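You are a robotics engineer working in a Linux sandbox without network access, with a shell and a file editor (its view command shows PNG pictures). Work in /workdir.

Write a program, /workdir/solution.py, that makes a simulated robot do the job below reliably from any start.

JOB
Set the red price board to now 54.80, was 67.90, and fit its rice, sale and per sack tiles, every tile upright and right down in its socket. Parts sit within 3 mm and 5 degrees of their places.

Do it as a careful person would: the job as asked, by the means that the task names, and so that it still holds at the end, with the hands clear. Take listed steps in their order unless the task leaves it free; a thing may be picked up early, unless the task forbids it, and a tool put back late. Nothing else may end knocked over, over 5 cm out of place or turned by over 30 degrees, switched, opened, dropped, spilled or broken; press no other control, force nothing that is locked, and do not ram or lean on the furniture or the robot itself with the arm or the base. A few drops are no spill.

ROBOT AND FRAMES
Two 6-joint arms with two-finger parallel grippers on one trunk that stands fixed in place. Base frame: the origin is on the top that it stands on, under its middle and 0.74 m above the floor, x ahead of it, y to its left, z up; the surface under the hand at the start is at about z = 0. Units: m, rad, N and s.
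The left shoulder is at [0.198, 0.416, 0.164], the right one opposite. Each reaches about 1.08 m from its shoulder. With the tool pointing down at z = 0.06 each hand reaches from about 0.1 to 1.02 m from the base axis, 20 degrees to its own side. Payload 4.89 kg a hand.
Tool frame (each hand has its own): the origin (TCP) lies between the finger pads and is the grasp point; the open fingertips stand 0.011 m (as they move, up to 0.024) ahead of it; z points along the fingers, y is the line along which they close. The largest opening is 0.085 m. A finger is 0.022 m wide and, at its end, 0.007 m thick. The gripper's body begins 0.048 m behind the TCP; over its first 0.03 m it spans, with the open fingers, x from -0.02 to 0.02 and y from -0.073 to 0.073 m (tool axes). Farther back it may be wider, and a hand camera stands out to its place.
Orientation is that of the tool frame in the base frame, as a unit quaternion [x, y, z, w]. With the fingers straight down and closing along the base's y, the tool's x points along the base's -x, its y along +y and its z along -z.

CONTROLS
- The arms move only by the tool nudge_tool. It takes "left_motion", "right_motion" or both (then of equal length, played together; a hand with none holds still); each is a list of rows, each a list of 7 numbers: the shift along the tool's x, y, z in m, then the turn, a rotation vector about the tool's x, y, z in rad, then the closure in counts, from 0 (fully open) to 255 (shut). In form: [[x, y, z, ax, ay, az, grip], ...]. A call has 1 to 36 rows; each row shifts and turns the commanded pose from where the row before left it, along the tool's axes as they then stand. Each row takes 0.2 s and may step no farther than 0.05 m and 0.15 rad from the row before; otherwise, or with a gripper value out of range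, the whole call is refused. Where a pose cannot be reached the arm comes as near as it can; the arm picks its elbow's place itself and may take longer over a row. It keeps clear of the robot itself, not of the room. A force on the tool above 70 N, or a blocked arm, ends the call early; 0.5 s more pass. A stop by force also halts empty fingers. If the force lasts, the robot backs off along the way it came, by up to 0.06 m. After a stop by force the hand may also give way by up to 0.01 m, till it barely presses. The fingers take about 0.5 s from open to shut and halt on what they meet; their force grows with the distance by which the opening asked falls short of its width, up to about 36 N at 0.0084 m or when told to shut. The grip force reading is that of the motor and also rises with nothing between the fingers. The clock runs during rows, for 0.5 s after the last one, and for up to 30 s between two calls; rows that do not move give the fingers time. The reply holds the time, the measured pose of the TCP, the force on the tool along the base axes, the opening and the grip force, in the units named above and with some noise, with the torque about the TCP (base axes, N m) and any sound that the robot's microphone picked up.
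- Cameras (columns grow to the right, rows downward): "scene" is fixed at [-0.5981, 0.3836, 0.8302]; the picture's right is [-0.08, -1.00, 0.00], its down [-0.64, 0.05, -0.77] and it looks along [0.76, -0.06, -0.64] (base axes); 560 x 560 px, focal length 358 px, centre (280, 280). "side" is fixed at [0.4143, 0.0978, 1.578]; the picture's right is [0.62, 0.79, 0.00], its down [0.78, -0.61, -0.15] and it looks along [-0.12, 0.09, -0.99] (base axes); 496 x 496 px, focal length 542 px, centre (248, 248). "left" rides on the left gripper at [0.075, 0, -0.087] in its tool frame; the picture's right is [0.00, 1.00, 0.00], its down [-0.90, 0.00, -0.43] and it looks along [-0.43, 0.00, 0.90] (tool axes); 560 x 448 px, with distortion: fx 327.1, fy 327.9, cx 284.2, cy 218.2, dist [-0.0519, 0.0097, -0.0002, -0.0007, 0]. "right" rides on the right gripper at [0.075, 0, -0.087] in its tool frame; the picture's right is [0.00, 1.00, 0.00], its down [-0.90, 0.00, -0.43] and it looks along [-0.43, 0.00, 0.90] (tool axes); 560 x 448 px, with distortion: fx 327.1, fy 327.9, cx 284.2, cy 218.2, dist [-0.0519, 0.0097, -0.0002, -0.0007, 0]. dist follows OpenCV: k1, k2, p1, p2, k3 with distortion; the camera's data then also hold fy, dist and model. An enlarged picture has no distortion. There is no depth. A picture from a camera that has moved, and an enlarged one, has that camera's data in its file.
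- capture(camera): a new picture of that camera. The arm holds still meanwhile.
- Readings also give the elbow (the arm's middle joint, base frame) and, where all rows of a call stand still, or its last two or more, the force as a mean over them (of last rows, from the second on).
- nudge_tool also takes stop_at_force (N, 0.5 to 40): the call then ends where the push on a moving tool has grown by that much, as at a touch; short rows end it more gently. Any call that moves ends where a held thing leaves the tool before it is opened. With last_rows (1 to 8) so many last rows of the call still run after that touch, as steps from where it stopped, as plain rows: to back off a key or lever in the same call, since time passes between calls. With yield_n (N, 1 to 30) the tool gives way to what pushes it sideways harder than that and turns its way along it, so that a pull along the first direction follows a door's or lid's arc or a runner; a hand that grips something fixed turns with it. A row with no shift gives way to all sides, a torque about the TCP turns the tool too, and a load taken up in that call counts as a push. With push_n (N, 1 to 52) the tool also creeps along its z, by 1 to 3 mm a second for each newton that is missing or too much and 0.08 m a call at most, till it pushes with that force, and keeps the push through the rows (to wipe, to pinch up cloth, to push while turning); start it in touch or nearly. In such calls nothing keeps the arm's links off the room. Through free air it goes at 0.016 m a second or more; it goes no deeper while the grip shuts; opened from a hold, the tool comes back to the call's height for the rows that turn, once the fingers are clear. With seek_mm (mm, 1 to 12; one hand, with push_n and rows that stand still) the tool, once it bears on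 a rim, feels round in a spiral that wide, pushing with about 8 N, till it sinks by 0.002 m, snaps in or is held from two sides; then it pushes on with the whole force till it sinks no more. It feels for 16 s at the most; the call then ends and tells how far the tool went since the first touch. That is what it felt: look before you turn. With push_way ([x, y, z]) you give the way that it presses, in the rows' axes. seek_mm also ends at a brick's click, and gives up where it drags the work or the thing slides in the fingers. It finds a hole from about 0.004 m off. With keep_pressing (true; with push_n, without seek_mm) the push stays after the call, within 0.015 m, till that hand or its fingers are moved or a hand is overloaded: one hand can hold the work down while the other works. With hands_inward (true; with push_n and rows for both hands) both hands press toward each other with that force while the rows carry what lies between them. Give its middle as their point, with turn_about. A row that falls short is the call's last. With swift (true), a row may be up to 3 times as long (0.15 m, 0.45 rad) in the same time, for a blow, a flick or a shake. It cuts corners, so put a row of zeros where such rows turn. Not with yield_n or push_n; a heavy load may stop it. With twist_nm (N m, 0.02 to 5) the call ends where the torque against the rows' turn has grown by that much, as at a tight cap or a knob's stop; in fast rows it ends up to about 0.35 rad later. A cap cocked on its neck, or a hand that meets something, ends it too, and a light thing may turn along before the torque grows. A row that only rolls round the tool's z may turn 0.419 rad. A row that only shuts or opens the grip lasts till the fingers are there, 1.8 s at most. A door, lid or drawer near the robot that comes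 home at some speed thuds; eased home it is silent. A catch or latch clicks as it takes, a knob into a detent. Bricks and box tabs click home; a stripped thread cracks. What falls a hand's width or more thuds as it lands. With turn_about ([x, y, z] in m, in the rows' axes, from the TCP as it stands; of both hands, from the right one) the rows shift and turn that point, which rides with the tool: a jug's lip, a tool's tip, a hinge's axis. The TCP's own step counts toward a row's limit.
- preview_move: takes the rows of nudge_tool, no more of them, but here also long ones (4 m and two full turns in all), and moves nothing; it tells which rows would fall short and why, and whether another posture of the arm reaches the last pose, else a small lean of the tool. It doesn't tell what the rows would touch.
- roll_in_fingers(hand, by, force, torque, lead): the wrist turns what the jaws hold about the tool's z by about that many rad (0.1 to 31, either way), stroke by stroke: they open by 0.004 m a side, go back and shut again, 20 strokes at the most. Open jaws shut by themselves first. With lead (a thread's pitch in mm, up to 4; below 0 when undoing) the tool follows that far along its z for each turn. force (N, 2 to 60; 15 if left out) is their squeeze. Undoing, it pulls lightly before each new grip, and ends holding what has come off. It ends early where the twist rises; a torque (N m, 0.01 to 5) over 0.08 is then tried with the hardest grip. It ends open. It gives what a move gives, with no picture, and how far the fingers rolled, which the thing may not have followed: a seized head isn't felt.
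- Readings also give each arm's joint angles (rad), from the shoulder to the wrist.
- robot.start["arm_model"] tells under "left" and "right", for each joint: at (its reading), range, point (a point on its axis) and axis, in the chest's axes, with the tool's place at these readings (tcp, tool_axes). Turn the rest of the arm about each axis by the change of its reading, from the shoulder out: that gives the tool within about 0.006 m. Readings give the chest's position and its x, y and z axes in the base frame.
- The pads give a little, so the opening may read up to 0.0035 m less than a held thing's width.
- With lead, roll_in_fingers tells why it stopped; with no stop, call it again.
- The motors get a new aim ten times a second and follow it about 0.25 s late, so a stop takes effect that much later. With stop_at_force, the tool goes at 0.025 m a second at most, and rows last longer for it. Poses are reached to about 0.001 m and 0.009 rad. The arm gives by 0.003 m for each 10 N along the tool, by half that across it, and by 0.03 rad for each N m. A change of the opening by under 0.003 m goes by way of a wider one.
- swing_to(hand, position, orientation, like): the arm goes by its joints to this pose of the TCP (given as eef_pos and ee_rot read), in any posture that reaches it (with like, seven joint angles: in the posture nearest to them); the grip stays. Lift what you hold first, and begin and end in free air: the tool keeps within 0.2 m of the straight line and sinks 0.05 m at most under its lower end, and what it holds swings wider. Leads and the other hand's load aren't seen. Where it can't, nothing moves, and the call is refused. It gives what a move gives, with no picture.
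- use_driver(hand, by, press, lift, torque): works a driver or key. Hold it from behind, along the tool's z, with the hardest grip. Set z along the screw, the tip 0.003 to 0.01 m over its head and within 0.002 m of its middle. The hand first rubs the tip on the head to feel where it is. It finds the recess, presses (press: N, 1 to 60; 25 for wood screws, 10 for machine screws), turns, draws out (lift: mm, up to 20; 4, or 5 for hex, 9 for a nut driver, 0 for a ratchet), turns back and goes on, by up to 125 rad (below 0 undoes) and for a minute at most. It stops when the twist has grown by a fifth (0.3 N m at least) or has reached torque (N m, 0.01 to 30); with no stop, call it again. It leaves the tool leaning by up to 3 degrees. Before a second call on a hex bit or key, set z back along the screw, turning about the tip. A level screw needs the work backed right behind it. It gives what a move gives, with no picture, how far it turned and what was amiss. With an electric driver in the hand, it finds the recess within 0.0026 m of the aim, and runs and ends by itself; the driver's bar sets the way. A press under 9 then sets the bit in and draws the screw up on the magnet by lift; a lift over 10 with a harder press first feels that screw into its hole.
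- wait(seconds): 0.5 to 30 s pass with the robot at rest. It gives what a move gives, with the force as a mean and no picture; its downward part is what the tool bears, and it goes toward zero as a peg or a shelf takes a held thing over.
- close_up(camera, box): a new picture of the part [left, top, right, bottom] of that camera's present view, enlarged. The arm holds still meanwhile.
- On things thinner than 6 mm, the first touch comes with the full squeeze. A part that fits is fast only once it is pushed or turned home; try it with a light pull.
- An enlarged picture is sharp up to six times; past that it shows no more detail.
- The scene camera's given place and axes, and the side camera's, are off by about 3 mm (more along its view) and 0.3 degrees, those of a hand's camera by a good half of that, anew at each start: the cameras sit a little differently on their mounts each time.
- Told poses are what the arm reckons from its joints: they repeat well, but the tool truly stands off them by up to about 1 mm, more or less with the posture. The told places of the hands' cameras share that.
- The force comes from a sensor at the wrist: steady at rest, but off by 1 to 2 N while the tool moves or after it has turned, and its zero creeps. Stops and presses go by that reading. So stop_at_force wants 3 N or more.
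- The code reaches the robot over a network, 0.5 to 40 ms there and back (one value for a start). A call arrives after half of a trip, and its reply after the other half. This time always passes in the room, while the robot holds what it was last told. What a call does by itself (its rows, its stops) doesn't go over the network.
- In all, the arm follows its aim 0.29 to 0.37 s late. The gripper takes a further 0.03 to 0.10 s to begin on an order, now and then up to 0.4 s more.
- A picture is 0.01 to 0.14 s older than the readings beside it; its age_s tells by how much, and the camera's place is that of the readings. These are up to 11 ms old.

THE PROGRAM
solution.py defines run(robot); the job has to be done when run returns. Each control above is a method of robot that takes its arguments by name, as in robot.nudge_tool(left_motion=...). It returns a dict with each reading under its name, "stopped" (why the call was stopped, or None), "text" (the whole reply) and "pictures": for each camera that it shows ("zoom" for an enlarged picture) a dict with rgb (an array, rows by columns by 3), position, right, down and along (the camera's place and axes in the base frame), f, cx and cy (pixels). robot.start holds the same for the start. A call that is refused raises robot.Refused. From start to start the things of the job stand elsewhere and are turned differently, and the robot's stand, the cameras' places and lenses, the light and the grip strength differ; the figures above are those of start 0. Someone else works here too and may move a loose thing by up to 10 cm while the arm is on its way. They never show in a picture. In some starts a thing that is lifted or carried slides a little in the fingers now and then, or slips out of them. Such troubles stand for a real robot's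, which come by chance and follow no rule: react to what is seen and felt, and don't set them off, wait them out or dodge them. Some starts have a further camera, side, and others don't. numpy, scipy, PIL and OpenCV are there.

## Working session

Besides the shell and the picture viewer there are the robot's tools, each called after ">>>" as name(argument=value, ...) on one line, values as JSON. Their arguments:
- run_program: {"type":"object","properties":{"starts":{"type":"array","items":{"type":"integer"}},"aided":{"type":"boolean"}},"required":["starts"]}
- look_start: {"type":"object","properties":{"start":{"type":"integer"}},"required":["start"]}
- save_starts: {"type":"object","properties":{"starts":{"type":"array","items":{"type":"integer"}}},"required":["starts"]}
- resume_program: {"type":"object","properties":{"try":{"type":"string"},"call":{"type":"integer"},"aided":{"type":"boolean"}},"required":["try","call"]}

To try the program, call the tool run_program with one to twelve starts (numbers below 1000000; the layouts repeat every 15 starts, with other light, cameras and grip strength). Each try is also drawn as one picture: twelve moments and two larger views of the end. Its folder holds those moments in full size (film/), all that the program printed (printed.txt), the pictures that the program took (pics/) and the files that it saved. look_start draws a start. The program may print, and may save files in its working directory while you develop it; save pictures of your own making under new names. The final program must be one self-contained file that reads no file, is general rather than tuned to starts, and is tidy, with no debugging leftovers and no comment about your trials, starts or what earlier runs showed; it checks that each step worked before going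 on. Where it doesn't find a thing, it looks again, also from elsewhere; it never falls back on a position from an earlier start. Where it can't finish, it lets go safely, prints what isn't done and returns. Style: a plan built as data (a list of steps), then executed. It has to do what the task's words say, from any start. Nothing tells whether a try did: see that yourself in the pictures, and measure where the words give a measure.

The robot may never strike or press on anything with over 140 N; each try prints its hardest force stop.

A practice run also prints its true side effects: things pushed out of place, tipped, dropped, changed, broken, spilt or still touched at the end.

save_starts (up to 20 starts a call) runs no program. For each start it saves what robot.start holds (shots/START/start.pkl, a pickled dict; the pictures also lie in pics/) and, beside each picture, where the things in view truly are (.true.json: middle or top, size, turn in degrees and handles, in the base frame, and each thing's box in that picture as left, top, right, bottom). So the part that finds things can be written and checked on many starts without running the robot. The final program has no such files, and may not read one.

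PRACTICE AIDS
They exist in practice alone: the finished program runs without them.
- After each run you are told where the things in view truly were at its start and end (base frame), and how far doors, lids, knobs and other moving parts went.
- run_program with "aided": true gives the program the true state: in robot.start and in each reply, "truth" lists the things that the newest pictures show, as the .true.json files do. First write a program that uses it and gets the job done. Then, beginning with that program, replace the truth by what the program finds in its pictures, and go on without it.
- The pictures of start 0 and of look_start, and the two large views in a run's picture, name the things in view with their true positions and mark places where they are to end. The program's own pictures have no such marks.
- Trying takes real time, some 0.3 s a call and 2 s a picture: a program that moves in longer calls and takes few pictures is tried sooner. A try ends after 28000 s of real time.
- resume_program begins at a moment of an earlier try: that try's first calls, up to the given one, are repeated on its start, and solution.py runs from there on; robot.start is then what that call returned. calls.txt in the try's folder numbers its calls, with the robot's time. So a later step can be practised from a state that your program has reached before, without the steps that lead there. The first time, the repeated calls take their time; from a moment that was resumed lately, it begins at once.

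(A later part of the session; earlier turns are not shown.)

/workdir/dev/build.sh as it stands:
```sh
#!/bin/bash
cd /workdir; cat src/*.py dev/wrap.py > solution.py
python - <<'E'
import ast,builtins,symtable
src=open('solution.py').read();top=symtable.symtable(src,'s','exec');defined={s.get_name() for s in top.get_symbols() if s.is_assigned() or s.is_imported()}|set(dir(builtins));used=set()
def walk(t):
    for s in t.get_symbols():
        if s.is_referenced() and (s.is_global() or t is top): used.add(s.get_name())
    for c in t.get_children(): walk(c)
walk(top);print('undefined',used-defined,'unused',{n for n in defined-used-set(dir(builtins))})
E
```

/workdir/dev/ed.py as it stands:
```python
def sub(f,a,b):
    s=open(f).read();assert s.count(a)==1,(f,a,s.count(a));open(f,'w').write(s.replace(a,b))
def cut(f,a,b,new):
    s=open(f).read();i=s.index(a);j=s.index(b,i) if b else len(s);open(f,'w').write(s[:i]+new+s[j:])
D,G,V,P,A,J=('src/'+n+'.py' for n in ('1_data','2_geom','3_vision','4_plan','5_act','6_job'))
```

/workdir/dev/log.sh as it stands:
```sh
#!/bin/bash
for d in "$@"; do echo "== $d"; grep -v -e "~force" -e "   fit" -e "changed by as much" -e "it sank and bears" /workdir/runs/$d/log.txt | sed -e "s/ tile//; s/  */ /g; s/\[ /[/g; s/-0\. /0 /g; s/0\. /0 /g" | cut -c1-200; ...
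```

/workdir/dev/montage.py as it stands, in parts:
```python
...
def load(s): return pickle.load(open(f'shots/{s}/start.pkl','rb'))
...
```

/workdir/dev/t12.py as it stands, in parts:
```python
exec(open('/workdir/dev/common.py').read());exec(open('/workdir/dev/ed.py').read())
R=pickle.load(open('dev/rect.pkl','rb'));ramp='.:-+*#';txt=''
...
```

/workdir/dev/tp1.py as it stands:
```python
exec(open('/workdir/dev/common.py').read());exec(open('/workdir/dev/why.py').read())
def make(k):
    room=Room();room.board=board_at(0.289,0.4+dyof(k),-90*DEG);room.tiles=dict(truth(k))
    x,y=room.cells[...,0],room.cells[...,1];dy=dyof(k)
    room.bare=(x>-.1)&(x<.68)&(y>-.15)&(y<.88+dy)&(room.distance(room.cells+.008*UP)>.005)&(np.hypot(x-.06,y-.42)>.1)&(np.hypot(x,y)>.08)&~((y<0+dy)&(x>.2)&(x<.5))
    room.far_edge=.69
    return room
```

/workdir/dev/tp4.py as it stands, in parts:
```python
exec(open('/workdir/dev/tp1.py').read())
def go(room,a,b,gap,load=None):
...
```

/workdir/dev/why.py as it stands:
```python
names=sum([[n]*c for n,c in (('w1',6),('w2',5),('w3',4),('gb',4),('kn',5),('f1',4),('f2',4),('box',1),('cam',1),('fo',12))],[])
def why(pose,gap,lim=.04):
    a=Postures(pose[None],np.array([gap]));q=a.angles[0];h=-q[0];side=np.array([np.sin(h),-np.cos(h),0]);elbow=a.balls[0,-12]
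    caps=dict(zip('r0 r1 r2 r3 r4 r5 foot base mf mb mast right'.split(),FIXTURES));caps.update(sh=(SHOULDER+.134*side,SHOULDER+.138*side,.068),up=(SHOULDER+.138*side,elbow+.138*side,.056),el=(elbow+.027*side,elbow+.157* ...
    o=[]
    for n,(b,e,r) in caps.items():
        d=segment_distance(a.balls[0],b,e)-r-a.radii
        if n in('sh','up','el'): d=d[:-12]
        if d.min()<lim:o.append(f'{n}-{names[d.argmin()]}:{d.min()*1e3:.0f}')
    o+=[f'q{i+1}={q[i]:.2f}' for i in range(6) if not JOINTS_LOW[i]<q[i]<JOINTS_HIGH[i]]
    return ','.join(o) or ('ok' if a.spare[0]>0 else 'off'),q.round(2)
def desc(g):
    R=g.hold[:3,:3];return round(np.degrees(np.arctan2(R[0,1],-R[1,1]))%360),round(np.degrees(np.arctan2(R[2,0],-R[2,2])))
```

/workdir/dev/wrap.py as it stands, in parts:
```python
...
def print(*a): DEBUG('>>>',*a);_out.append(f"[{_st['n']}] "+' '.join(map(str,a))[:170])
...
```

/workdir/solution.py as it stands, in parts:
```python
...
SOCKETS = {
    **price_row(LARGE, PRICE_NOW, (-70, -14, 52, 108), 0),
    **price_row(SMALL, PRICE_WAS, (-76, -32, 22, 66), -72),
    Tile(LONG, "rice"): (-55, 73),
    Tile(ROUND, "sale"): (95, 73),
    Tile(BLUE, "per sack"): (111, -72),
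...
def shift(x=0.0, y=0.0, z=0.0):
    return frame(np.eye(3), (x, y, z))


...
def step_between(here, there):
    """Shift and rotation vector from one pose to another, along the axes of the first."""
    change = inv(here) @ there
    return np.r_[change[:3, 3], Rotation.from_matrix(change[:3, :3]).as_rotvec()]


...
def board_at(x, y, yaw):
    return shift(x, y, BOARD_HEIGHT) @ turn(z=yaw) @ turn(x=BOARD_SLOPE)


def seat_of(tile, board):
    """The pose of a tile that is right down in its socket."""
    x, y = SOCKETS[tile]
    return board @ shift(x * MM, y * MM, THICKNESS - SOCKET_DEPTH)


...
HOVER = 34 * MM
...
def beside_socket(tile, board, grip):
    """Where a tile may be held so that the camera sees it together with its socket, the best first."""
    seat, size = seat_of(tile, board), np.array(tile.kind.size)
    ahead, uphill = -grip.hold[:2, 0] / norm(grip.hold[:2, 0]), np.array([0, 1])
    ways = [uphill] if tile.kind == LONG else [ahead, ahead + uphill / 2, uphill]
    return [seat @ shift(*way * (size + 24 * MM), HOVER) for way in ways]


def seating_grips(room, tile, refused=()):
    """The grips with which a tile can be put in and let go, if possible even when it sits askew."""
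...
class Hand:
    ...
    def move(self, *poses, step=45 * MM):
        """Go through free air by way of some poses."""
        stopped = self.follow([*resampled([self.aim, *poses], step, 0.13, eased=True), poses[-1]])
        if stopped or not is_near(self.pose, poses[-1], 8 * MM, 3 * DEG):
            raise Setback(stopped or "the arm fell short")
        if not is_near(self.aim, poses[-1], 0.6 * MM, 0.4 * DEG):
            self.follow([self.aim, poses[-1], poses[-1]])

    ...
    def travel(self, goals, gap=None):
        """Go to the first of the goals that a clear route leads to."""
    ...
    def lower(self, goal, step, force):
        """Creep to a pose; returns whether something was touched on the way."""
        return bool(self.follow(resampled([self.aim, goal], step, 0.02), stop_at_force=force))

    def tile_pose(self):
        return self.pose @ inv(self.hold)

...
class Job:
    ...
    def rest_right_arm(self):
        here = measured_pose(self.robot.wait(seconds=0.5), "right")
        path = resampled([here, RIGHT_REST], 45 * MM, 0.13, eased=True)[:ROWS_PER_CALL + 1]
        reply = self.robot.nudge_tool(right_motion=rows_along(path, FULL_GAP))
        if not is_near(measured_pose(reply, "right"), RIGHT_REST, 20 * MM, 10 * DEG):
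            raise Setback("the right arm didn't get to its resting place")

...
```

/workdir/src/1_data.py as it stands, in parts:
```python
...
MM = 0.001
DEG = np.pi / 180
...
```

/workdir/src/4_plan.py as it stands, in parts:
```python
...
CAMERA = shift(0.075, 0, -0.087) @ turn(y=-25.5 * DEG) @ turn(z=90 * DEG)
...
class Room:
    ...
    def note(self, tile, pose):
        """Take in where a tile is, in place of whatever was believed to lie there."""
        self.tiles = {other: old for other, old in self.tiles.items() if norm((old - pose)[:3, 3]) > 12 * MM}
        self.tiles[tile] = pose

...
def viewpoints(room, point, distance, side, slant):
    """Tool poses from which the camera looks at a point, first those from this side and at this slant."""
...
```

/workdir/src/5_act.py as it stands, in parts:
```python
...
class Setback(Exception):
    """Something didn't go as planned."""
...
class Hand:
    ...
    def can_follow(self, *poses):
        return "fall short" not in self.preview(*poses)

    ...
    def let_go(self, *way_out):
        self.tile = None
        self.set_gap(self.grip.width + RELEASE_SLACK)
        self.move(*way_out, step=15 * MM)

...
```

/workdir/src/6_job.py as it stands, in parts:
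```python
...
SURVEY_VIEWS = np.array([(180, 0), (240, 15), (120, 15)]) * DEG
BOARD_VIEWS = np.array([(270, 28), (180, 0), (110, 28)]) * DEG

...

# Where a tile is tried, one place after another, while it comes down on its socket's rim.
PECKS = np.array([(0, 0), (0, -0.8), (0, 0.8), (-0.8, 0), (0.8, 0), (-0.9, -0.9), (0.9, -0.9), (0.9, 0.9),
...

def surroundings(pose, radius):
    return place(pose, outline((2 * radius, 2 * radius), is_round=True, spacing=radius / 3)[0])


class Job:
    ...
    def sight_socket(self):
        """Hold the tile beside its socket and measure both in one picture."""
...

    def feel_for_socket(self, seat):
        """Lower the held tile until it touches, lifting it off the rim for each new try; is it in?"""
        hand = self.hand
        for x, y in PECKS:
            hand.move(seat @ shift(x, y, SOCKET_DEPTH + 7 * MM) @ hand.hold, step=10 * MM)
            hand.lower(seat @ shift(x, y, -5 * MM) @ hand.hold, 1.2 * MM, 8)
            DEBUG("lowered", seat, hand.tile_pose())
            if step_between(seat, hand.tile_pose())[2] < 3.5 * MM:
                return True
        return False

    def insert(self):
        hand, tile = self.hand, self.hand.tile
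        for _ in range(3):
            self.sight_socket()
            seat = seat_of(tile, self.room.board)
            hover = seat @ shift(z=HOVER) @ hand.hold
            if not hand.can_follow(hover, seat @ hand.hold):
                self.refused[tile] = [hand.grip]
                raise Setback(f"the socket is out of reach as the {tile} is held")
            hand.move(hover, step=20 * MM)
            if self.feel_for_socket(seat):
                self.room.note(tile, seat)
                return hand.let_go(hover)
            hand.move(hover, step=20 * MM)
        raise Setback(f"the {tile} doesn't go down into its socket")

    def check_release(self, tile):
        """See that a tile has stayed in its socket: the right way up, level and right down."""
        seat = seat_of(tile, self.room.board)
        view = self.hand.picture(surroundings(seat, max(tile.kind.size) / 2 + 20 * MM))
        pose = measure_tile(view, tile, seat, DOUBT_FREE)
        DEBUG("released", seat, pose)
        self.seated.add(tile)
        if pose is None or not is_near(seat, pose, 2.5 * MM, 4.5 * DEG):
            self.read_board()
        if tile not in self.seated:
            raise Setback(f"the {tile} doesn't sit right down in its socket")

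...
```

View /workdir/view/a.png

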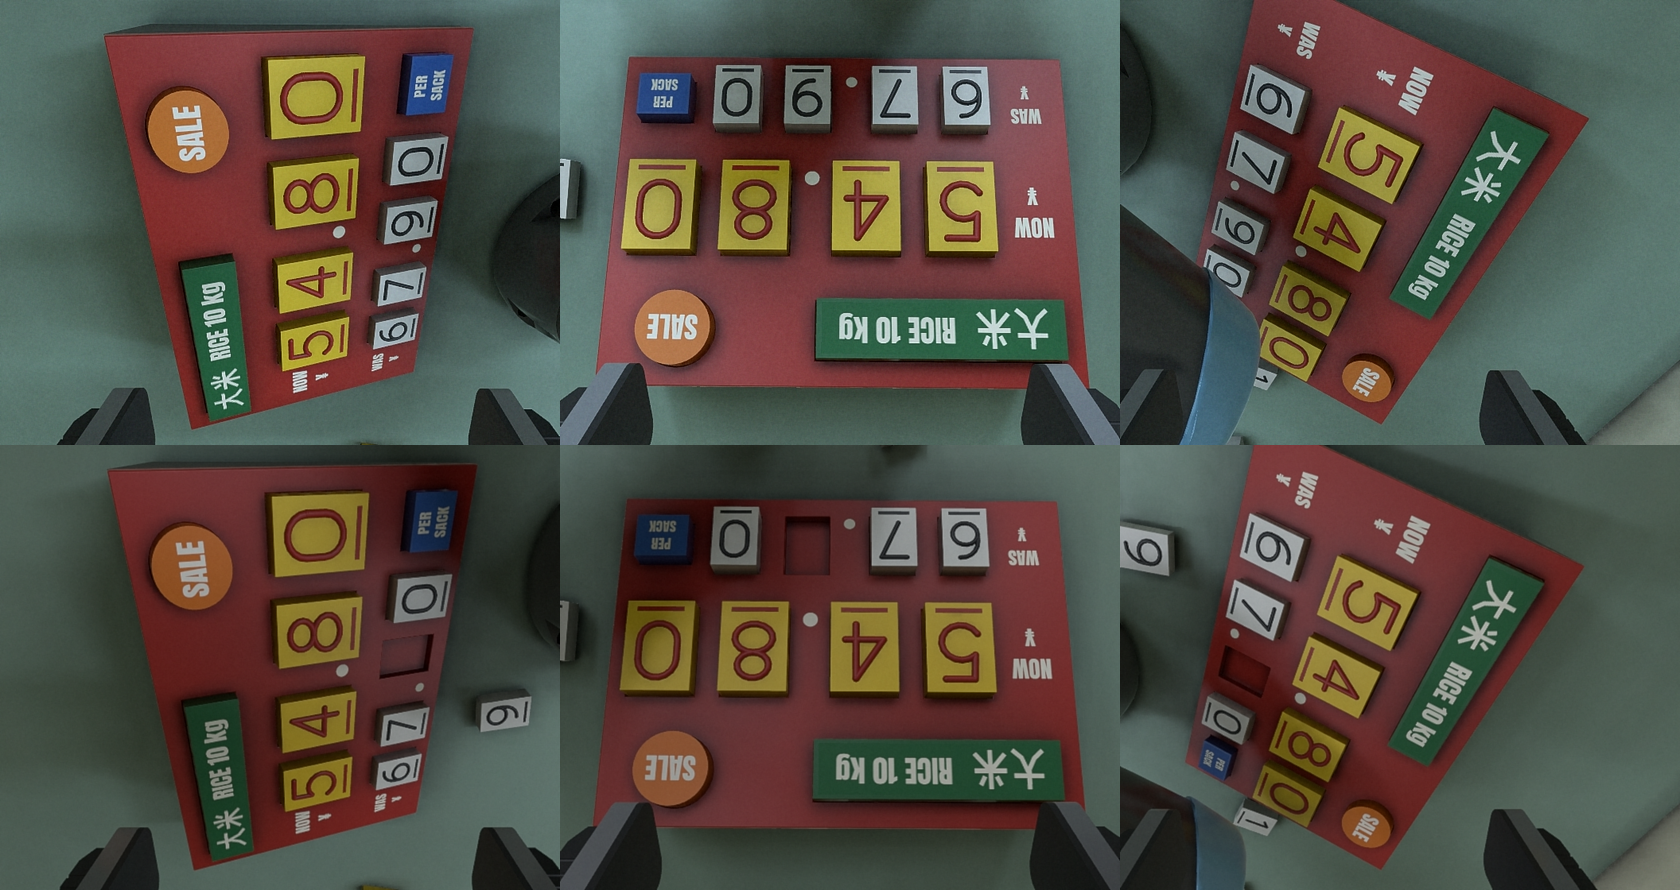

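```bash
cd /workdir && python - <<'E'
exec(open('dev/ed.py').read())
sub(J,"[(270, 28), (180, 0), (110, 28)]","[(270, 28), (180, 0), (180, -20), (110, 28)]")
exec(open('/workdir/dev/tp1.py').read())
for k in (0,2):
    room=make(k)
    for s in BOARD_VIEWS: print(k,s/DEG,(viewpoints(room,room.board[:3,3],.33,*s)[0]@CAMERA)[:3,3])
E
dev/build.sh
```

```text
0 [270.  28.] [0.29 0.25 0.35]
0 [180.   0.] [0.29 0.4  0.39]
0 [180. -20.] [0.4  0.4  0.37]
0 [110.  28.] [0.24 0.55 0.35]
2 [270.  28.] [0.29 0.35 0.35]
2 [180.   0.] [0.29 0.5  0.39]
2 [180. -20.] [0.4  0.5  0.37]
2 [110.  28.] [0.24 0.65 0.35]
undefined set() unused {'_tb'}
```

>>> run_program(starts=[128,127,126,124])

```text
start 128: the program ran to its end; ended at 493 s after 298 calls; force stops 0; side effects: none; picture: runs/015_start128/film.png
truly, at the start (base frame, m): large five tile middle [0.376, 0.678, 0.009], turned -85.0 degrees; large four tile middle [0.372, 0.605, 0.009], turned 92.0 degrees; large eight tile middle [0.039, 0.633, 0.009], turned 28.0 degrees; large zero tile middle [0.389, 0.813, 0.009], turned 76.0 degrees; small six tile middle [0.315, 0.118, 0.009], turned -108.0 degrees; small seven tile middle [0.089, 0.314, 0.009], turned -129.0 degrees; small nine tile middle [0.085, 0.159, 0.009], turned 179.0 degrees; small zero tile middle [0.245, 0.12, 0.009], turned 110.0 degrees; rice name tile middle [0.461, 0.672, 0.008], turned -78.0 degrees; per sack tile middle [0.387, 0.065, 0.008], turned -30.0 degrees; round sale tile middle [0.454, 0.2, 0.008], turned 121.0 degrees; long tongue middle [0.37, -0.045, 0.006], turned -90.0 degrees; short tongue middle [0.365, -0.13, 0.006], turned -90.0 degrees; large three tile middle [0.21, 0.78, 0.009], turned -100.0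 degrees; small two tile middle [0.275, 0.055, 0.009], turned -65.0 degrees; large six tile middle [0.21, 0.695, 0.009], turned -102.0 degrees
truly, at the end (base frame, m): large five tile middle [0.288, 0.47, 0.061], turned -90.0 degrees; large four tile middle [0.288, 0.414, 0.061], turned -90.0 degrees; large eight tile middle [0.288, 0.348, 0.061], turned -90.0 degrees; large zero tile middle [0.288, 0.292, 0.061], turned -90.0 degrees; small six tile middle [0.221, 0.476, 0.036], turned -90.0 degrees; small seven tile middle [0.221, 0.432, 0.036], turned -90.0 degrees; small nine tile middle [0.221, 0.378, 0.036], turned -90.0 degrees; small zero tile middle [0.221, 0.334, 0.036], turned -90.0 degrees; rice name tile middle [0.358, 0.455, 0.085], turned -90.0 degrees; per sack tile middle [0.221, 0.289, 0.035], turned -90.0 degrees; round sale tile middle [0.358, 0.305, 0.085], turned -90.0 degrees; large three tile middle [0.21, 0.78, 0.009], turned -100.0 degrees; large six tile middle [0.21, 0.695, 0.009], turned -102.0 degrees
[298] The board reads now 54.80, was 67.90, and all its tiles are in.

start 127: the program ran to its end; ended at 435 s after 284 calls; force stops 0; side effects: none; picture: runs/015_start127/film.png
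truly, at the start (base frame, m): large five tile middle [0.362, 0.786, 0.009], turned -45.0 degrees; large four tile middle [0.335, 0.692, 0.009], turned -97.0 degrees; large eight tile middle [0.218, 0.703, 0.009], turned -7.0 degrees; large zero tile middle [0.361, 0.941, 0.009], turned -82.0 degrees; small six tile middle [0.368, 0.314, 0.009], turned -88.0 degrees; small seven tile middle [0.179, 0.27, 0.009], turned -139.0 degrees; small nine tile middle [0.136, 0.137, 0.009], turned -87.0 degrees; small zero tile middle [0.138, 0.199, 0.009], turned -56.0 degrees; rice name tile middle [0.527, 0.815, 0.008], turned -53.0 degrees; per sack tile middle [0.437, 0.193, 0.008], turned -161.0 degrees; round sale tile middle [0.464, 0.296, 0.008], turned 143.0 degrees; price board middle [0.292, 0.5, 0.047], turned -90.0 degrees; long tongue middle [0.37, 0.055, 0.006], turned -90.0 degrees; short tongue middle [0.365, -0.03, 0.006], turned -90.0 degrees; small two tile middle [0.275, 0.155, 0.009], turned -65.0 degrees; clamp knob middle [0.22, 0.01, 0.014], turned -90.0 degrees
truly, at the end (base frame, m): large five tile middle [0.288, 0.57, 0.061], turned -90.0 degrees; large four tile middle [0.289, 0.514, 0.061], turned -90.0 degrees; large eight tile middle [0.288, 0.448, 0.061], turned -90.0 degrees; large zero tile middle [0.288, 0.392, 0.061], turned -90.0 degrees; small six tile middle [0.221, 0.576, 0.036], turned -90.0 degrees; small seven tile middle [0.221, 0.532, 0.036], turned -90.0 degrees; small nine tile middle [0.221, 0.478, 0.036], turned -90.0 degrees; small zero tile middle [0.221, 0.434, 0.036], turned -90.0 degrees; rice name tile middle [0.358, 0.555, 0.085], turned -90.0 degrees; per sack tile middle [0.221, 0.389, 0.035], turned -90.0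 degrees; round sale tile middle [0.358, 0.405, 0.085], turned -90.0 degrees; large six tile middle [0.21, 0.795, 0.009], turned -102.0 degrees; large three tile middle [0.21, 0.88, 0.009], turned -100.0 degrees; price board middle [0.292, 0.5, 0.047], turned -90.0 degrees
[75] Trying to fit the large '8' tile: the large '8' tile slipped out of the fingers
[126] Trying to fit the small '6' tile: the fingers didn't close on the small '6' tile
[284] The board reads now 54.80, was 67.90, and all its tiles are in.

start 126: the program ran to its end; ended at 689 s after 392 calls; force stops 0; side effects: none; picture: runs/015_start126/film.png
truly, at the start (base frame, m): large five tile middle [0.303, 0.72, 0.009], turned 149.0 degrees; large four tile middle [0.342, 0.595, 0.009], turned 15.0 degrees; large eight tile middle [0.157, 0.623, 0.009], turned -175.0 degrees; large zero tile middle [0.321, 0.817, 0.009], turned -167.0 degrees; small six tile middle [0.356, 0.18, 0.009], turned -70.0 degrees; small seven tile middle [0.133, 0.278, 0.009], turned 22.0 degrees; small nine tile middle [0.101, 0.088, 0.009], turned 132.0 degrees; small zero tile middle [0.166, 0.163, 0.009], turned 89.0 degrees; rice name tile middle [0.442, 0.637, 0.008], turned 111.0 degrees; per sack tile middle [0.441, 0.168, 0.008], turned -171.0 degrees; round sale tile middle [0.507, 0.349, 0.008], turned -21.0 degrees; small two tile middle [0.275, 0.055, 0.009], turned -65.0 degrees; long tongue middle [0.37, -0.045, 0.006], turned -90.0 degrees; small one tile middle [0.275, 0.2, 0.009], turned -98.0 degrees; large three tile middle [0.21, 0.78, 0.009], turned -100.0 degrees; short tongue middle [0.365, -0.13, 0.006], turned -90.0 degrees
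truly, at the end (base frame, m): large five tile middle [0.288, 0.47, 0.061], turned -90.0 degrees; large four tile middle [0.289, 0.414, 0.061], turned -90.0 degrees; large eight tile middle [0.288, 0.348, 0.061], turned -90.0 degrees; large zero tile middle [0.288, 0.292, 0.061], turned -90.0 degrees; small six tile middle [0.221, 0.476, 0.036], turned -90.0 degrees; small seven tile middle [0.221, 0.432, 0.036], turned -90.0 degrees; small nine tile middle [0.221, 0.378, 0.036], turned -90.0 degrees; small zero tile middle [0.221, 0.334, 0.036], turned -90.0 degrees; rice name tile middle [0.358, 0.455, 0.085], turned -90.0 degrees; per sack tile middle [0.221, 0.289, 0.035], turned -90.0 degrees; round sale tile middle [0.358, 0.305, 0.085], turned -90.0 degrees; large three tile middle [0.21, 0.78, 0.009], turned -100.0 degrees; large six tile middle [0.21, 0.695, 0.009], turned -102.0 degrees
[97] Trying to fit the large '4' tile: the socket is out of reach as the large '4' tile is held
[301] Trying to fit the small '0' tile: the small '0' tile slipped out of the fingers
[392] The board reads now 54.80, was 67.90, and all its tiles are in.

start 124: the program ran to its end; ended at 443 s after 273 calls; force stops 0; side effects: none; picture: runs/015_start124/film.png
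truly, at the start (base frame, m): large five tile middle [0.321, 0.78, 0.009], turned -55.0 degrees; large four tile middle [0.283, 0.7, 0.009], turned -175.0 degrees; large eight tile middle [0.136, 0.642, 0.009], turned -92.0 degrees; large zero tile middle [0.426, 0.757, 0.009], turned -92.0 degrees; small six tile middle [0.261, 0.236, 0.009], turned -69.0 degrees; small seven tile middle [0.078, 0.288, 0.009], turned 76.0 degrees; small nine tile middle [0.15, 0.111, 0.009], turned -40.0 degrees; small zero tile middle [0.156, 0.307, 0.009], turned -42.0 degrees; rice name tile middle [0.496, 0.681, 0.008], turned 177.0 degrees; per sack tile middle [0.499, 0.312, 0.008], turned -122.0 degrees; round sale tile middle [0.38, 0.299, 0.008], turned -45.0 degrees; long tongue middle [0.37, 0.055, 0.006], turned -90.0 degrees; short tongue middle [0.365, -0.03, 0.006], turned -90.0 degrees; large three tile middle [0.21, 0.88, 0.009], turned -100.0 degrees; small two tile middle [0.275, 0.155, 0.009], turned -65.0 degrees; large six tile middle [0.21, 0.795, 0.009], turned -102.0 degrees
truly, at the end (base frame, m): large five tile middle [0.288, 0.57, 0.061], turned -90.0 degrees; large four tile middle [0.288, 0.514, 0.061], turned -90.0 degrees; large eight tile middle [0.288, 0.448, 0.061], turned -90.0 degrees; large zero tile middle [0.288, 0.392, 0.061], turned -90.0 degrees; small six tile middle [0.221, 0.576, 0.036], turned -90.0 degrees; small seven tile middle [0.221, 0.532, 0.036], turned -90.0 degrees; small nine tile middle [0.221, 0.478, 0.036], turned -90.0 degrees; small zero tile middle [0.221, 0.434, 0.036], turned -90.0 degrees; rice name tile middle [0.358, 0.555, 0.085], turned -90.0 degrees; per sack tile middle [0.221, 0.389, 0.035], turned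 -90.0 degrees; round sale tile middle [0.358, 0.405, 0.085], turned -90.0 degrees; large six tile middle [0.21, 0.795, 0.009], turned -102.0 degrees; large three tile middle [0.21, 0.88, 0.009], turned -100.0 degrees; price board middle [0.292, 0.5, 0.047], turned -90.0 degrees; slipper sign middle [0.22, -0.435, 0.018], turned -84.0 degrees
[273] The board reads now 54.80, was 67.90, and all its tiles are in.
```

```bash
cd /workdir && cat > dev/sum.py <<'E'
import sys,re,glob,numpy as np
for d in sorted(glob.glob(f'/workdir/runs/{sys.argv[1]}*')):
    L=open(d+'/log.txt').read().split('\n');print('==',d.split('/')[-1]);pk=[];sh=[];n=0;sits=[];fits=[]
    for l in L:
        w=l.split()
        if len(w)<3: continue
        vec=[np.array(x.split(),float) for x in re.findall(r' \[([-\d. e]+)\]',l)];c=re.sub(r' +',' ',l.replace(' tile',''))[:170]
        if w[2]=='socket':
            sh.append(float(w[-1]))
            if sh[-1]<.5 or abs(vec[0][:3]).max()>2.5: print(c)
        elif w[2]=='lowered':
            n+=1
            if 2.3<vec[0][2]<4.6: print(c)
        elif w[2]=='released':
            pk.append(n);n=0
            if not vec or np.linalg.norm(vec[0][:3])>2 or np.linalg.norm(vec[0][3:])>3.8: print(c)
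        elif w[2]=='inhand' and (abs(vec[0][:3]).max()>4 or abs(vec[0][3:]).max()>3): print(c)
        elif w[2]=='examine' and (abs(vec[0][:3]).max()>6 or abs(vec[0][3:]).max()>3): print(c)
        elif w[2]=='laid' and abs(vec[0][2])>2.5: print(c)
        elif w[2]=='sits': sits.append((int(l.split('tile')[1].split()[0]),vec[0][2]))
        elif w[2]=='fit': fits.append(float(w[-1]))
        elif w[2] in('>>>','search','preview','gap','~force') or (w[2]=='~' and 'changed by as much' not in l): print(c)
        elif w[2] not in ('board','survey','grip','inhand','examine','laid','~'): print(c)
    print('pecks',pk,'share',min(sh,default=0),'fit',sorted(fits)[:3],'sits',min((s[0] for s in sits),default=0),max((abs(s[1]) for s in sits),default=0))
E
python dev/sum.py 015; dev/log.sh 015_start126 | sed -n 2,30p
```

```text
== 015_start124
[273 443s] >>> The board reads now 54.80, was 67.90, and all itss are in.
pecks [1, 1, 1, 1, 1, 1, 1, 1, 1, 1, 1] share 0.71 fit [0.97, 0.97, 0.98] sits 4 0.6
== 015_start126
[96 166s] inhand large '4' @[349.4 415. 128.7]/-89/20 [ 0.1 -1.4 -2.6 -7.1 -0.2 0.1]
[97 166s] >>> Trying to fit the large '4': the socket is out of reach as the large '4' is held
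[101 176s] laid @[492.5 447.5 16. ]/0/0 [-0.9 1.5 5.5 -0. -0. -0.1]
[192 353s] ~force [-4.1, 3.5, -2.0]
[193 355s] ~force [-4.2, 3.5, -2.4]
[196 357s] ~force [-4.5, 3.8, -2.0]
[227 418s] ~force [-3.5, 3.3, -2.0]
[301 542s] ~ nudge_tool stopped in row 11 (left hand): the held thing left the tool; the commanded pose is now the measured one [1.0, -0.4, 0.6] []
[301 542s] >>> Trying to fit the small '0': the small '0' slipped out of the fingers
[305 547s] search small '0' @[154.1 205.9 16. ]/-15/0
[392 689s] >>> The board reads now 54.80, was 67.90, and all itss are in.
pecks [1, 14, 2, 1, 1, 1, 1, 1, 1, 1, 1] share 0.7 fit [0.98, 0.98, 0.98] sits 3 0.5
== 015_start127
[31 50s] ~force [3.4, 3.7, -0.4]
[34 52s] ~force [3.2, 4.0, 0.0]
[75 111s] ~ nudge_tool stopped in row 9 (left hand): the held thing left the tool; the commanded pose is now the measured one [-0.7, -1.4, -1.1] []
[75 111s] >>> Trying to fit the large '8': the large '8' slipped out of the fingers
[78 114s] search large '8' @[248.3 687.4 16. ]/-15/0
[124 184s] gap -11.90
[126 187s] >>> Trying to fit the small '6': the fingers didn't close on the small '6'
[129 191s] search small '6' @[344.6 241.8 16. ]/-89/0
[183 271s] released @[218.7 477.6 43.2]/-90/20 [ 0.1 -0.3 -0.1 -2.6 3. 0.1]
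[246 374s] ~force [2.9, 3.9, -1.7]
[253 389s] ~force [-3.5, -4.4, 1.3]
[256 391s] ~force [-3.4, -4.7, 1.5]
[284 435s] >>> The board reads now 54.80, was 67.90, and all itss are in.
pecks [1, 1, 1, 1, 1, 1, 1, 1, 1, 1, 1] share 0.75 fit [0.97, 0.97, 0.98] sits 4 0.4
== 015_start128
[57 90s] ~force [-3.9, 1.4, -5.0]
[58 91s] ~force [-3.6, 1.4, -5.4]
[59 93s] ~force [-4.2, 1.4, -5.2]
[109 180s] ~force [2.3, -3.3, 3.3]
[110 182s] ~force [1.7, -3.7, 3.1]
[113 184s] ~force [2.1, -3.9, 2.5]
[114 186s] ~force [2.2, -3.3, 3.2]
[156 262s] laid @[ 42.5 267.5 16. ]/120/0 [0.1 3. 3. 0.1 0.1 0. ]
[256 428s] ~force [1.8, -3.9, 4.8]
[259 430s] ~force [1.9, -4.0, 5.0]
[260 432s] ~force [1.3, -3.6, 4.0]
[298 493s] >>> The board reads now 54.80, was 67.90, and all itss are in.
pecks [1, 1, 1, 4, 1, 1, 1, 1, 1, 1, 1] share 0.69 fit [0.94, 0.96, 0.97] sits 3 0.6
[29 36s] board @[290.6 400.9 58. ]/-90/20 [-1.4 0.6 -2.4 0.6 -0.2 -3. ] 0.93
[29 36s] survey 0.69 15
[29 36s] grip large '5' G(270,20,5) False
[33 54s] examine large '5' @[304.9 721.7 16. ]/150/0 [1.1 1.5 0 0 0 0 ]
[42 71s] socket @[286.9 470.9 67.4]/-90/20 [0.3 0 0.2 0 0.1 0 ] 1.00
[42 71s] inhand large '5' @[350.1 471. 127.4]/-90/20 [-0.7 1. 0.3 0.2 0 -0.1]
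[46 80s] lowered @[286.8 470.5 67.6]/-90/20 [0.2 0.6 0.4 -0.1 0 0 ]
[49 84s] released @[286.8 470.5 67.6]/-90/20 [0.2 -0.2 0.2 0.1 0.4 0 ]
[49 84s] grip large '4' G(270,20,5) False
[52 88s] examine large '4' @[342.8 594.8 16. ]/15/0 [-0.3 2.2 0 0 0 0.1]
[60 102s] socket @[287. 414.5 67.5]/-90/20 [0 0.1 0.2 0 0 0 ] 1.00
[60 102s] inhand large '4' @[349.6 414.1 127. ]/-90/20 [-0.7 -0.1 1.3 -0.8 0.4 0 ]
[64 109s] lowered @[287. 414.5 67.7]/-90/20 [-0.5 1.1 4.6 0.1 0 0.2]
[67 115s] lowered @[287. 414.5 67.7]/-90/20 [0 -0.3 6.6 -0.1 0.1 0.2]
[70 120s] lowered @[287. 414.5 67.7]/-90/20 [0.2 -0.2 6.7 -0.2 0 -0.3]
[72 124s] lowered @[287. 414.5 67.7]/-90/20 [-0.3 -0.3 6.6 -0.2 -0.1 -0.2]
[74 128s] lowered @[287. 414.5 67.7]/-90/20 [0.5 0.9 10.8 0.1 0.2 -0.1]
[77 133s] lowered @[287. 414.5 67.7]/-90/20 [-0.5 -1.1 6.6 -0.3 0 -0.1]
[79 137s] lowered @[287. 414.5 67.7]/-90/20 [0.5 -1.6 10.7 0.1 0.2 0.2]
[81 140s] lowered @[287. 414.5 67.7]/-90/20 [0.3 0.8 10.3 0.1 0.2 0.1]
[84 146s] lowered @[287. 414.5 67.7]/-90/20 [-0.3 1.4 6.5 0.2 0 0 ]
[86 150s] lowered @[287. 414.5 67.7]/-90/20 [-0.1 -1.8 6.7 0 0 0 ]
[88 154s] lowered @[287. 414.5 67.7]/-90/20 [0.1 1.1 6.4 0.2 0 -0.1]
[90 159s] lowered @[287. 414.5 67.7]/-90/20 [-0.9 -0.2 6.4 -0.1 -0.3 -0.3]
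[92 162s] lowered @[287. 414.5 67.7]/-90/20 [2.3 -0.2 12. 0 0 0.2]
[96 166s] socket @[287. 414.5 67.7]/-90/20 [0 -0.3 0.2 0 0 0 ] 0.98
[96 166s] inhand large '4' @[349.4 415. 128.7]/-89/20 [0.1 -1.4 -2.6 -7.1 -0.2 0.1]
[97 166s] >>> Trying to fit the large '4': the socket is out of reach as the large '4' tile is held
[101 176s] laid @[492.5 447.5 16. ]/0/0 [-0.9 1.5 5.5 0 0 -0.1]
```

View /workdir/runs/015_start126/film.png

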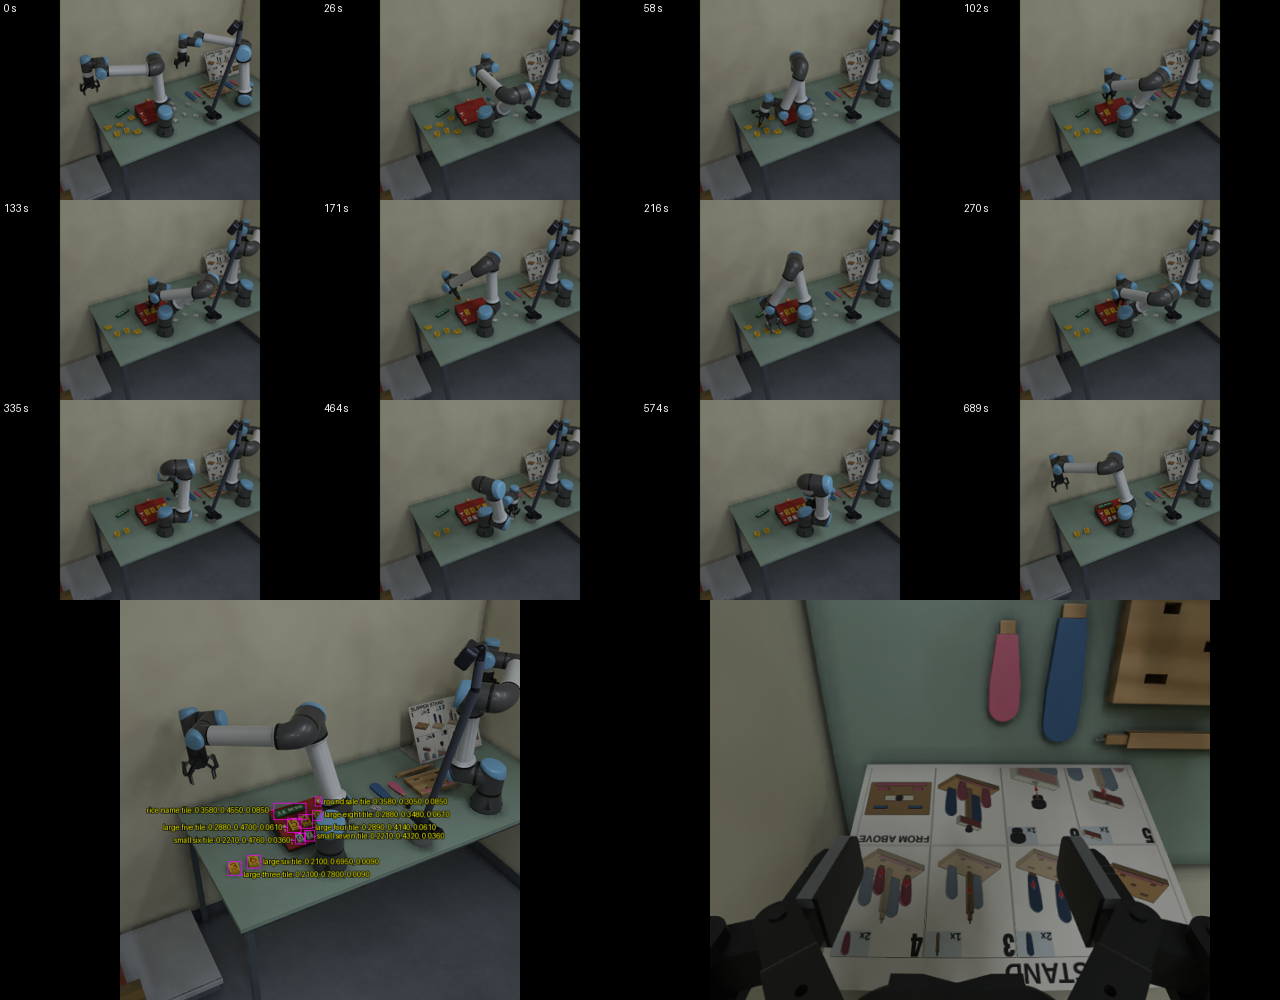

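```bash
cd /workdir && cat > dev/e7.py <<'E'
import pickle
def DEBUG(*a): pass
def run(robot):
    job=Job(robot);job.rest_right_arm();h=job.hand;room=job.room;room.board=board_at(.289,.4,-90*DEG);room.far_edge=.68;res=[];rng=np.random.default_rng(0)
    for tile in SOCKETS:
        gs=seating_grips(room,tile)
        for rep in range(4):
            g=gs[rep//2%len(gs)];seat=seat_of(tile,room.board)@shift(*rng.normal(0,.001,2),.004);h.hold=g.hold
            h.travel([p@g.hold for p in beside_socket(tile,room.board,g)],g.width)
            e=lambda:step_between(seat,h.tile_pose())*1e3
            h.move(seat@shift(z=HOVER)@g.hold,step=.02);h.move(seat@shift(z=.014)@g.hold,step=.01);r=[e()]
            s1=h.lower(seat@shift(z=.009)@g.hold,.001,4);r.append(e())
            if rep%2:
                off=step_between(seat,h.aim@inv(g.hold))[:2]-r[-1][:2]*1e-3
            else: off=np.zeros(2)
            s2=h.lower(seat@shift(*off,.0075)@g.hold,.0007,4);r.append(e())
            s3=h.lower(h.aim@inv(g.hold)@shift(z=-.002)@g.hold,.0006,4);r.append(e())
            res.append((str(tile),rep%2,np.array(r),s1,s2,s3));h.move(seat@shift(z=HOVER)@g.hold,step=.02)
    pickle.dump(res,open('res.pkl','wb'))
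E
cat src/*.py dev/e7.py > solution.py
```

```text
(no output)
```

>>> run_program(starts=[1], aided=true)

```text
start 1: the program ran to its end; ended at 591 s after 354 calls; force stops 0; side effects: none; picture: runs/016_start1/film.png
truly, at the start (base frame, m): large five tile middle [0.425, 0.63, 0.009], turned -64.0 degrees; large four tile middle [0.33, 0.632, 0.009], turned -62.0 degrees; large eight tile middle [0.229, 0.6, 0.009], turned 141.0 degrees; large zero tile middle [0.311, 0.795, 0.009], turned 177.0 degrees; small six tile middle [0.232, 0.144, 0.009], turned -81.0 degrees; small seven tile middle [0.14, 0.295, 0.009], turned -50.0 degrees; small nine tile middle [0.1, 0.145, 0.009], turned -145.0 degrees; small zero tile middle [0.049, 0.239, 0.009], turned 143.0 degrees; rice name tile middle [0.525, 0.732, 0.008], turned -70.0 degrees; per sack tile middle [0.354, 0.152, 0.008], turned -44.0 degrees; round sale tile middle [0.434, 0.178, 0.008], turned -180.0 degrees; long tongue middle [0.37, -0.045, 0.006], turned -90.0 degrees; small two tile middle [0.275, 0.055, 0.009], turned -65.0 degrees; short tongue middle [0.365, -0.13, 0.006], turned -90.0 degrees; small one tile middle [0.275, 0.2, 0.009], turned -98.0 degrees; clamp knob middle [0.22, -0.09, 0.014], turned -90.0 degrees
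truly, at the end (base frame, m): large five tile middle [0.425, 0.63, 0.009], turned -64.0 degrees; large four tile middle [0.33, 0.632, 0.009], turned -62.0 degrees; large eight tile middle [0.229, 0.6, 0.009], turned 141.0 degrees; large zero tile middle [0.311, 0.795, 0.009], turned 177.0 degrees; small six tile middle [0.232, 0.144, 0.009], turned -81.0 degrees; small seven tile middle [0.14, 0.295, 0.009], turned -50.0 degrees; small nine tile middle [0.1, 0.145, 0.009], turned -145.0 degrees; small zero tile middle [0.049, 0.239, 0.009], turned 143.0 degrees; rice name tile middle [0.525, 0.732, 0.008], turned -70.0 degrees; per sack tile middle [0.354, 0.152, 0.008], turned -44.0 degrees; round sale tile middle [0.434, 0.178, 0.008], turned -180.0 degrees; small one tile middle [0.275, 0.2, 0.009], turned -98.0 degrees; price board middle [0.292, 0.4, 0.047], turned -90.0 degrees; small two tile middle [0.275, 0.055, 0.009], turned -65.0 degrees; long tongue middle [0.37, -0.045, 0.006], turned -90.0 degrees; clamp knob middle [0.22, -0.09, 0.014], turned -90.0 degrees
```

```bash
cd /workdir && python - <<'E'
import pickle,numpy as np
np.set_printoptions(precision=2,suppress=True,linewidth=200)
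r=pickle.load(open('runs/016_start1/res.pkl','rb'))
for m in (0,1):
    a=np.array([x[2] for x in r if x[1]==m]);print(m,'rms',np.sqrt((a[...,:2]**2).mean(0)).ravel(),'max',abs(a[...,:2]).max(0).ravel(),'yaw mrad',np.sqrt((a[...,5]**2).mean(0)))
print(sum(sum(x[3:]) for x in r),'false stops')
for x in r[:16]: print(x[0],x[1],x[2][:,:3].ravel().round(1))
E
```

```text
0 rms [0.22 0.24 0.26 0.48 0.35 0.33 0.38 0.32] max [0.46 0.6  0.49 0.86 0.83 0.82 0.88 0.75] yaw mrad [1.77 1.69 1.6  1.54]
1 rms [0.27 0.26 0.28 0.46 0.34 0.34 0.31 0.48] max [0.51 0.5  0.71 1.01 0.87 0.82 0.57 1.33] yaw mrad [1.47 1.59 1.51 1.51]
0 false stops
large '5' tile 0 [-0.1 -0.2 13.7 -0.3 -0.5  9.3 -0.2 -0.3  6.7  0.1 -0.3  4.5]
large '5' tile 1 [-0.2 -0.1 13.8 -0.2 -0.   8.6 -0.  -0.5  7.8 -0.  -0.4  5.3]
large '5' tile 0 [-0.1  0.1 13.6  0.3  0.5  8.4 -0.8 -0.3  7.4 -0.4  0.3  5.6]
large '5' tile 1 [ 0.1 -0.1 13.9  0.3  0.5  9.3 -0.9  0.   7.5 -0.6 -0.5  6.5]
large '4' tile 0 [ 0.2 -0.1 14.4  0.1  0.2  9.1  0.1 -0.1  8.1  0.3 -0.2  5.8]
large '4' tile 1 [-0.5  0.4 14.4 -0.   0.3  9.1 -0.1 -0.2  7.6 -0.1 -0.2  5.6]
large '4' tile 0 [ 0.3 -0.  13.8 -0.3  0.4  9.3 -0.1  0.8  7.8 -0.3  0.2  5.8]
large '4' tile 1 [ 0.4  0.  14.5  0.4  0.6  9.6 -0.2  0.   8.  -0.4 -0.6  6.3]
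large '8' tile 0 [ 0.2  0.2 14.8 -0.1  0.5  9.8 -0.1  0.4  7.2  0.1  0.5  5.3]
large '8' tile 1 [ 0.4  0.3 14.1  0.7  0.6  8.9 -0.4 -0.3  7.  -0.3 -0.1  5.1]
large '8' tile 0 [-0.   0.4 13.9  0.2  0.4  9.2  0.1  0.3  7.2  0.1  0.1  6.4]
large '8' tile 1 [ 0.3  0.4 13.8  0.2  1.   9.4  0.4 -0.3  7.7  0.4 -1.3  5.8]
large '0' tile 0 [ 0.3 -0.6 14.8  0.3  0.4  9.4  0.6 -0.2  8.3  0.4 -0.5  5.3]
large '0' tile 1 [ 0.1 -0.1 14.1  0.3 -0.   9.5  0.1 -0.8  7.6  0.2 -0.5  5.3]
large '0' tile 0 [ 0.4  0.1 13.7  0.4  0.5  9.1  0.6 -0.4  7.3  0.9 -0.   5. ]
large '0' tile 1 [-0.2  0.4 13.9 -0.1  0.5  8.3  0.   0.1  7.3 -0.1  0.2  5. ]
```

```bash
cd /workdir && python - <<'E'
exec(open('dev/ed.py').read())
cut(J,"    def feel_for_socket","    def check_release",'''    def insert(self):
        """Lower the held tile to a light touch. Only if it has passed the rim is it pressed home."""
        hand, tile = self.hand, self.hand.tile
        for x, y in AIMS:
            self.sight_socket()
            seat = seat_of(tile, self.room.board)
            hover, near, home, beyond = (seat @ shift(x, y, z) @ hand.hold for z in (HOVER, 14 * MM, 0, -6 * MM))
            if not hand.can_follow(hover, home):
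                self.refused[tile] = [hand.grip]
                raise Setback(f"the socket is out of reach as the {tile} is held")
            hand.move(hover, near, step=20 * MM)
            hand.lower(beyond, 0.7 * MM, 4.5)
            DEBUG("lowered", seat, hand.tile_pose())
            if step_between(seat, hand.tile_pose())[2] < 3.5 * MM:
                hand.lower(beyond, 1 * MM, 8)
                self.room.note(tile, seat)
                return hand.let_go(hover)
            hand.move(hover, step=20 * MM)
        raise Setback(f"the {tile} doesn't go down into its socket")

''')
cut(J,"# Where a tile is tried","def surroundings",'''# Where in its socket a tile is aimed, one place after another, as long as it comes down on the rim.
AIMS = np.array([(0, 0), (0, 0), (0, -0.7), (0, 0.7), (-0.7, 0), (0.7, 0),
                 (-1, -1), (1, -1), (1, 1), (-1, 1)]) * MM


''')
E
dev/build.sh; cat > dev/slips.py <<'E'
exec(open('/workdir/dev/common.py').read())
for d in sorted(glob.glob('runs/01[2-9]*/calls.pkl')+glob.glob('runs/0[2-9]*/calls.pkl')):
    c=pickle.load(open(d,'rb'));last=None
    for i,(n,k,r) in enumerate(c):
        if n=='nudge_tool' and 'left_motion' in k and len(k['left_motion'])==3 and r['left_gripper_force']>10: g=r
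        if 'left the tool' in str(r.get('stopped')):
            print(d[5:-10],i+1,r['stopped'][11:18],'of',len(k['left_motion']),'grip at',g['left_eef_pos'],'from',last['left_eef_pos'],'to',r['left_eef_pos'],'dt',round(r['time']-g['time'],1),[l for l in r['text'].split('\n') if 'sound' in l or 'thud' in l])
        if 'left_eef_pos' in r: last=r
E
python dev/slips.py
```

```text
undefined set() unused {'_tb'}
012_start8 236 row 8 ( of 27 grip at [0.3889, 0.8172, 0.0309] from [0.3912, 0.8284, 0.095] to [0.4553, 0.6893, 0.1048] dt 4.4 []
015_start126 301 row 11  of 17 grip at [0.1105, 0.1778, 0.0318] from [0.134, 0.1787, 0.0899] to [0.1782, 0.2269, 0.0893] dt 5.0 []
015_start127 75 row 9 ( of 16 grip at [0.2174, 0.7069, 0.0329] from [0.2192, 0.7188, 0.0977] to [0.3121, 0.6085, 0.149] dt 4.5 []
```

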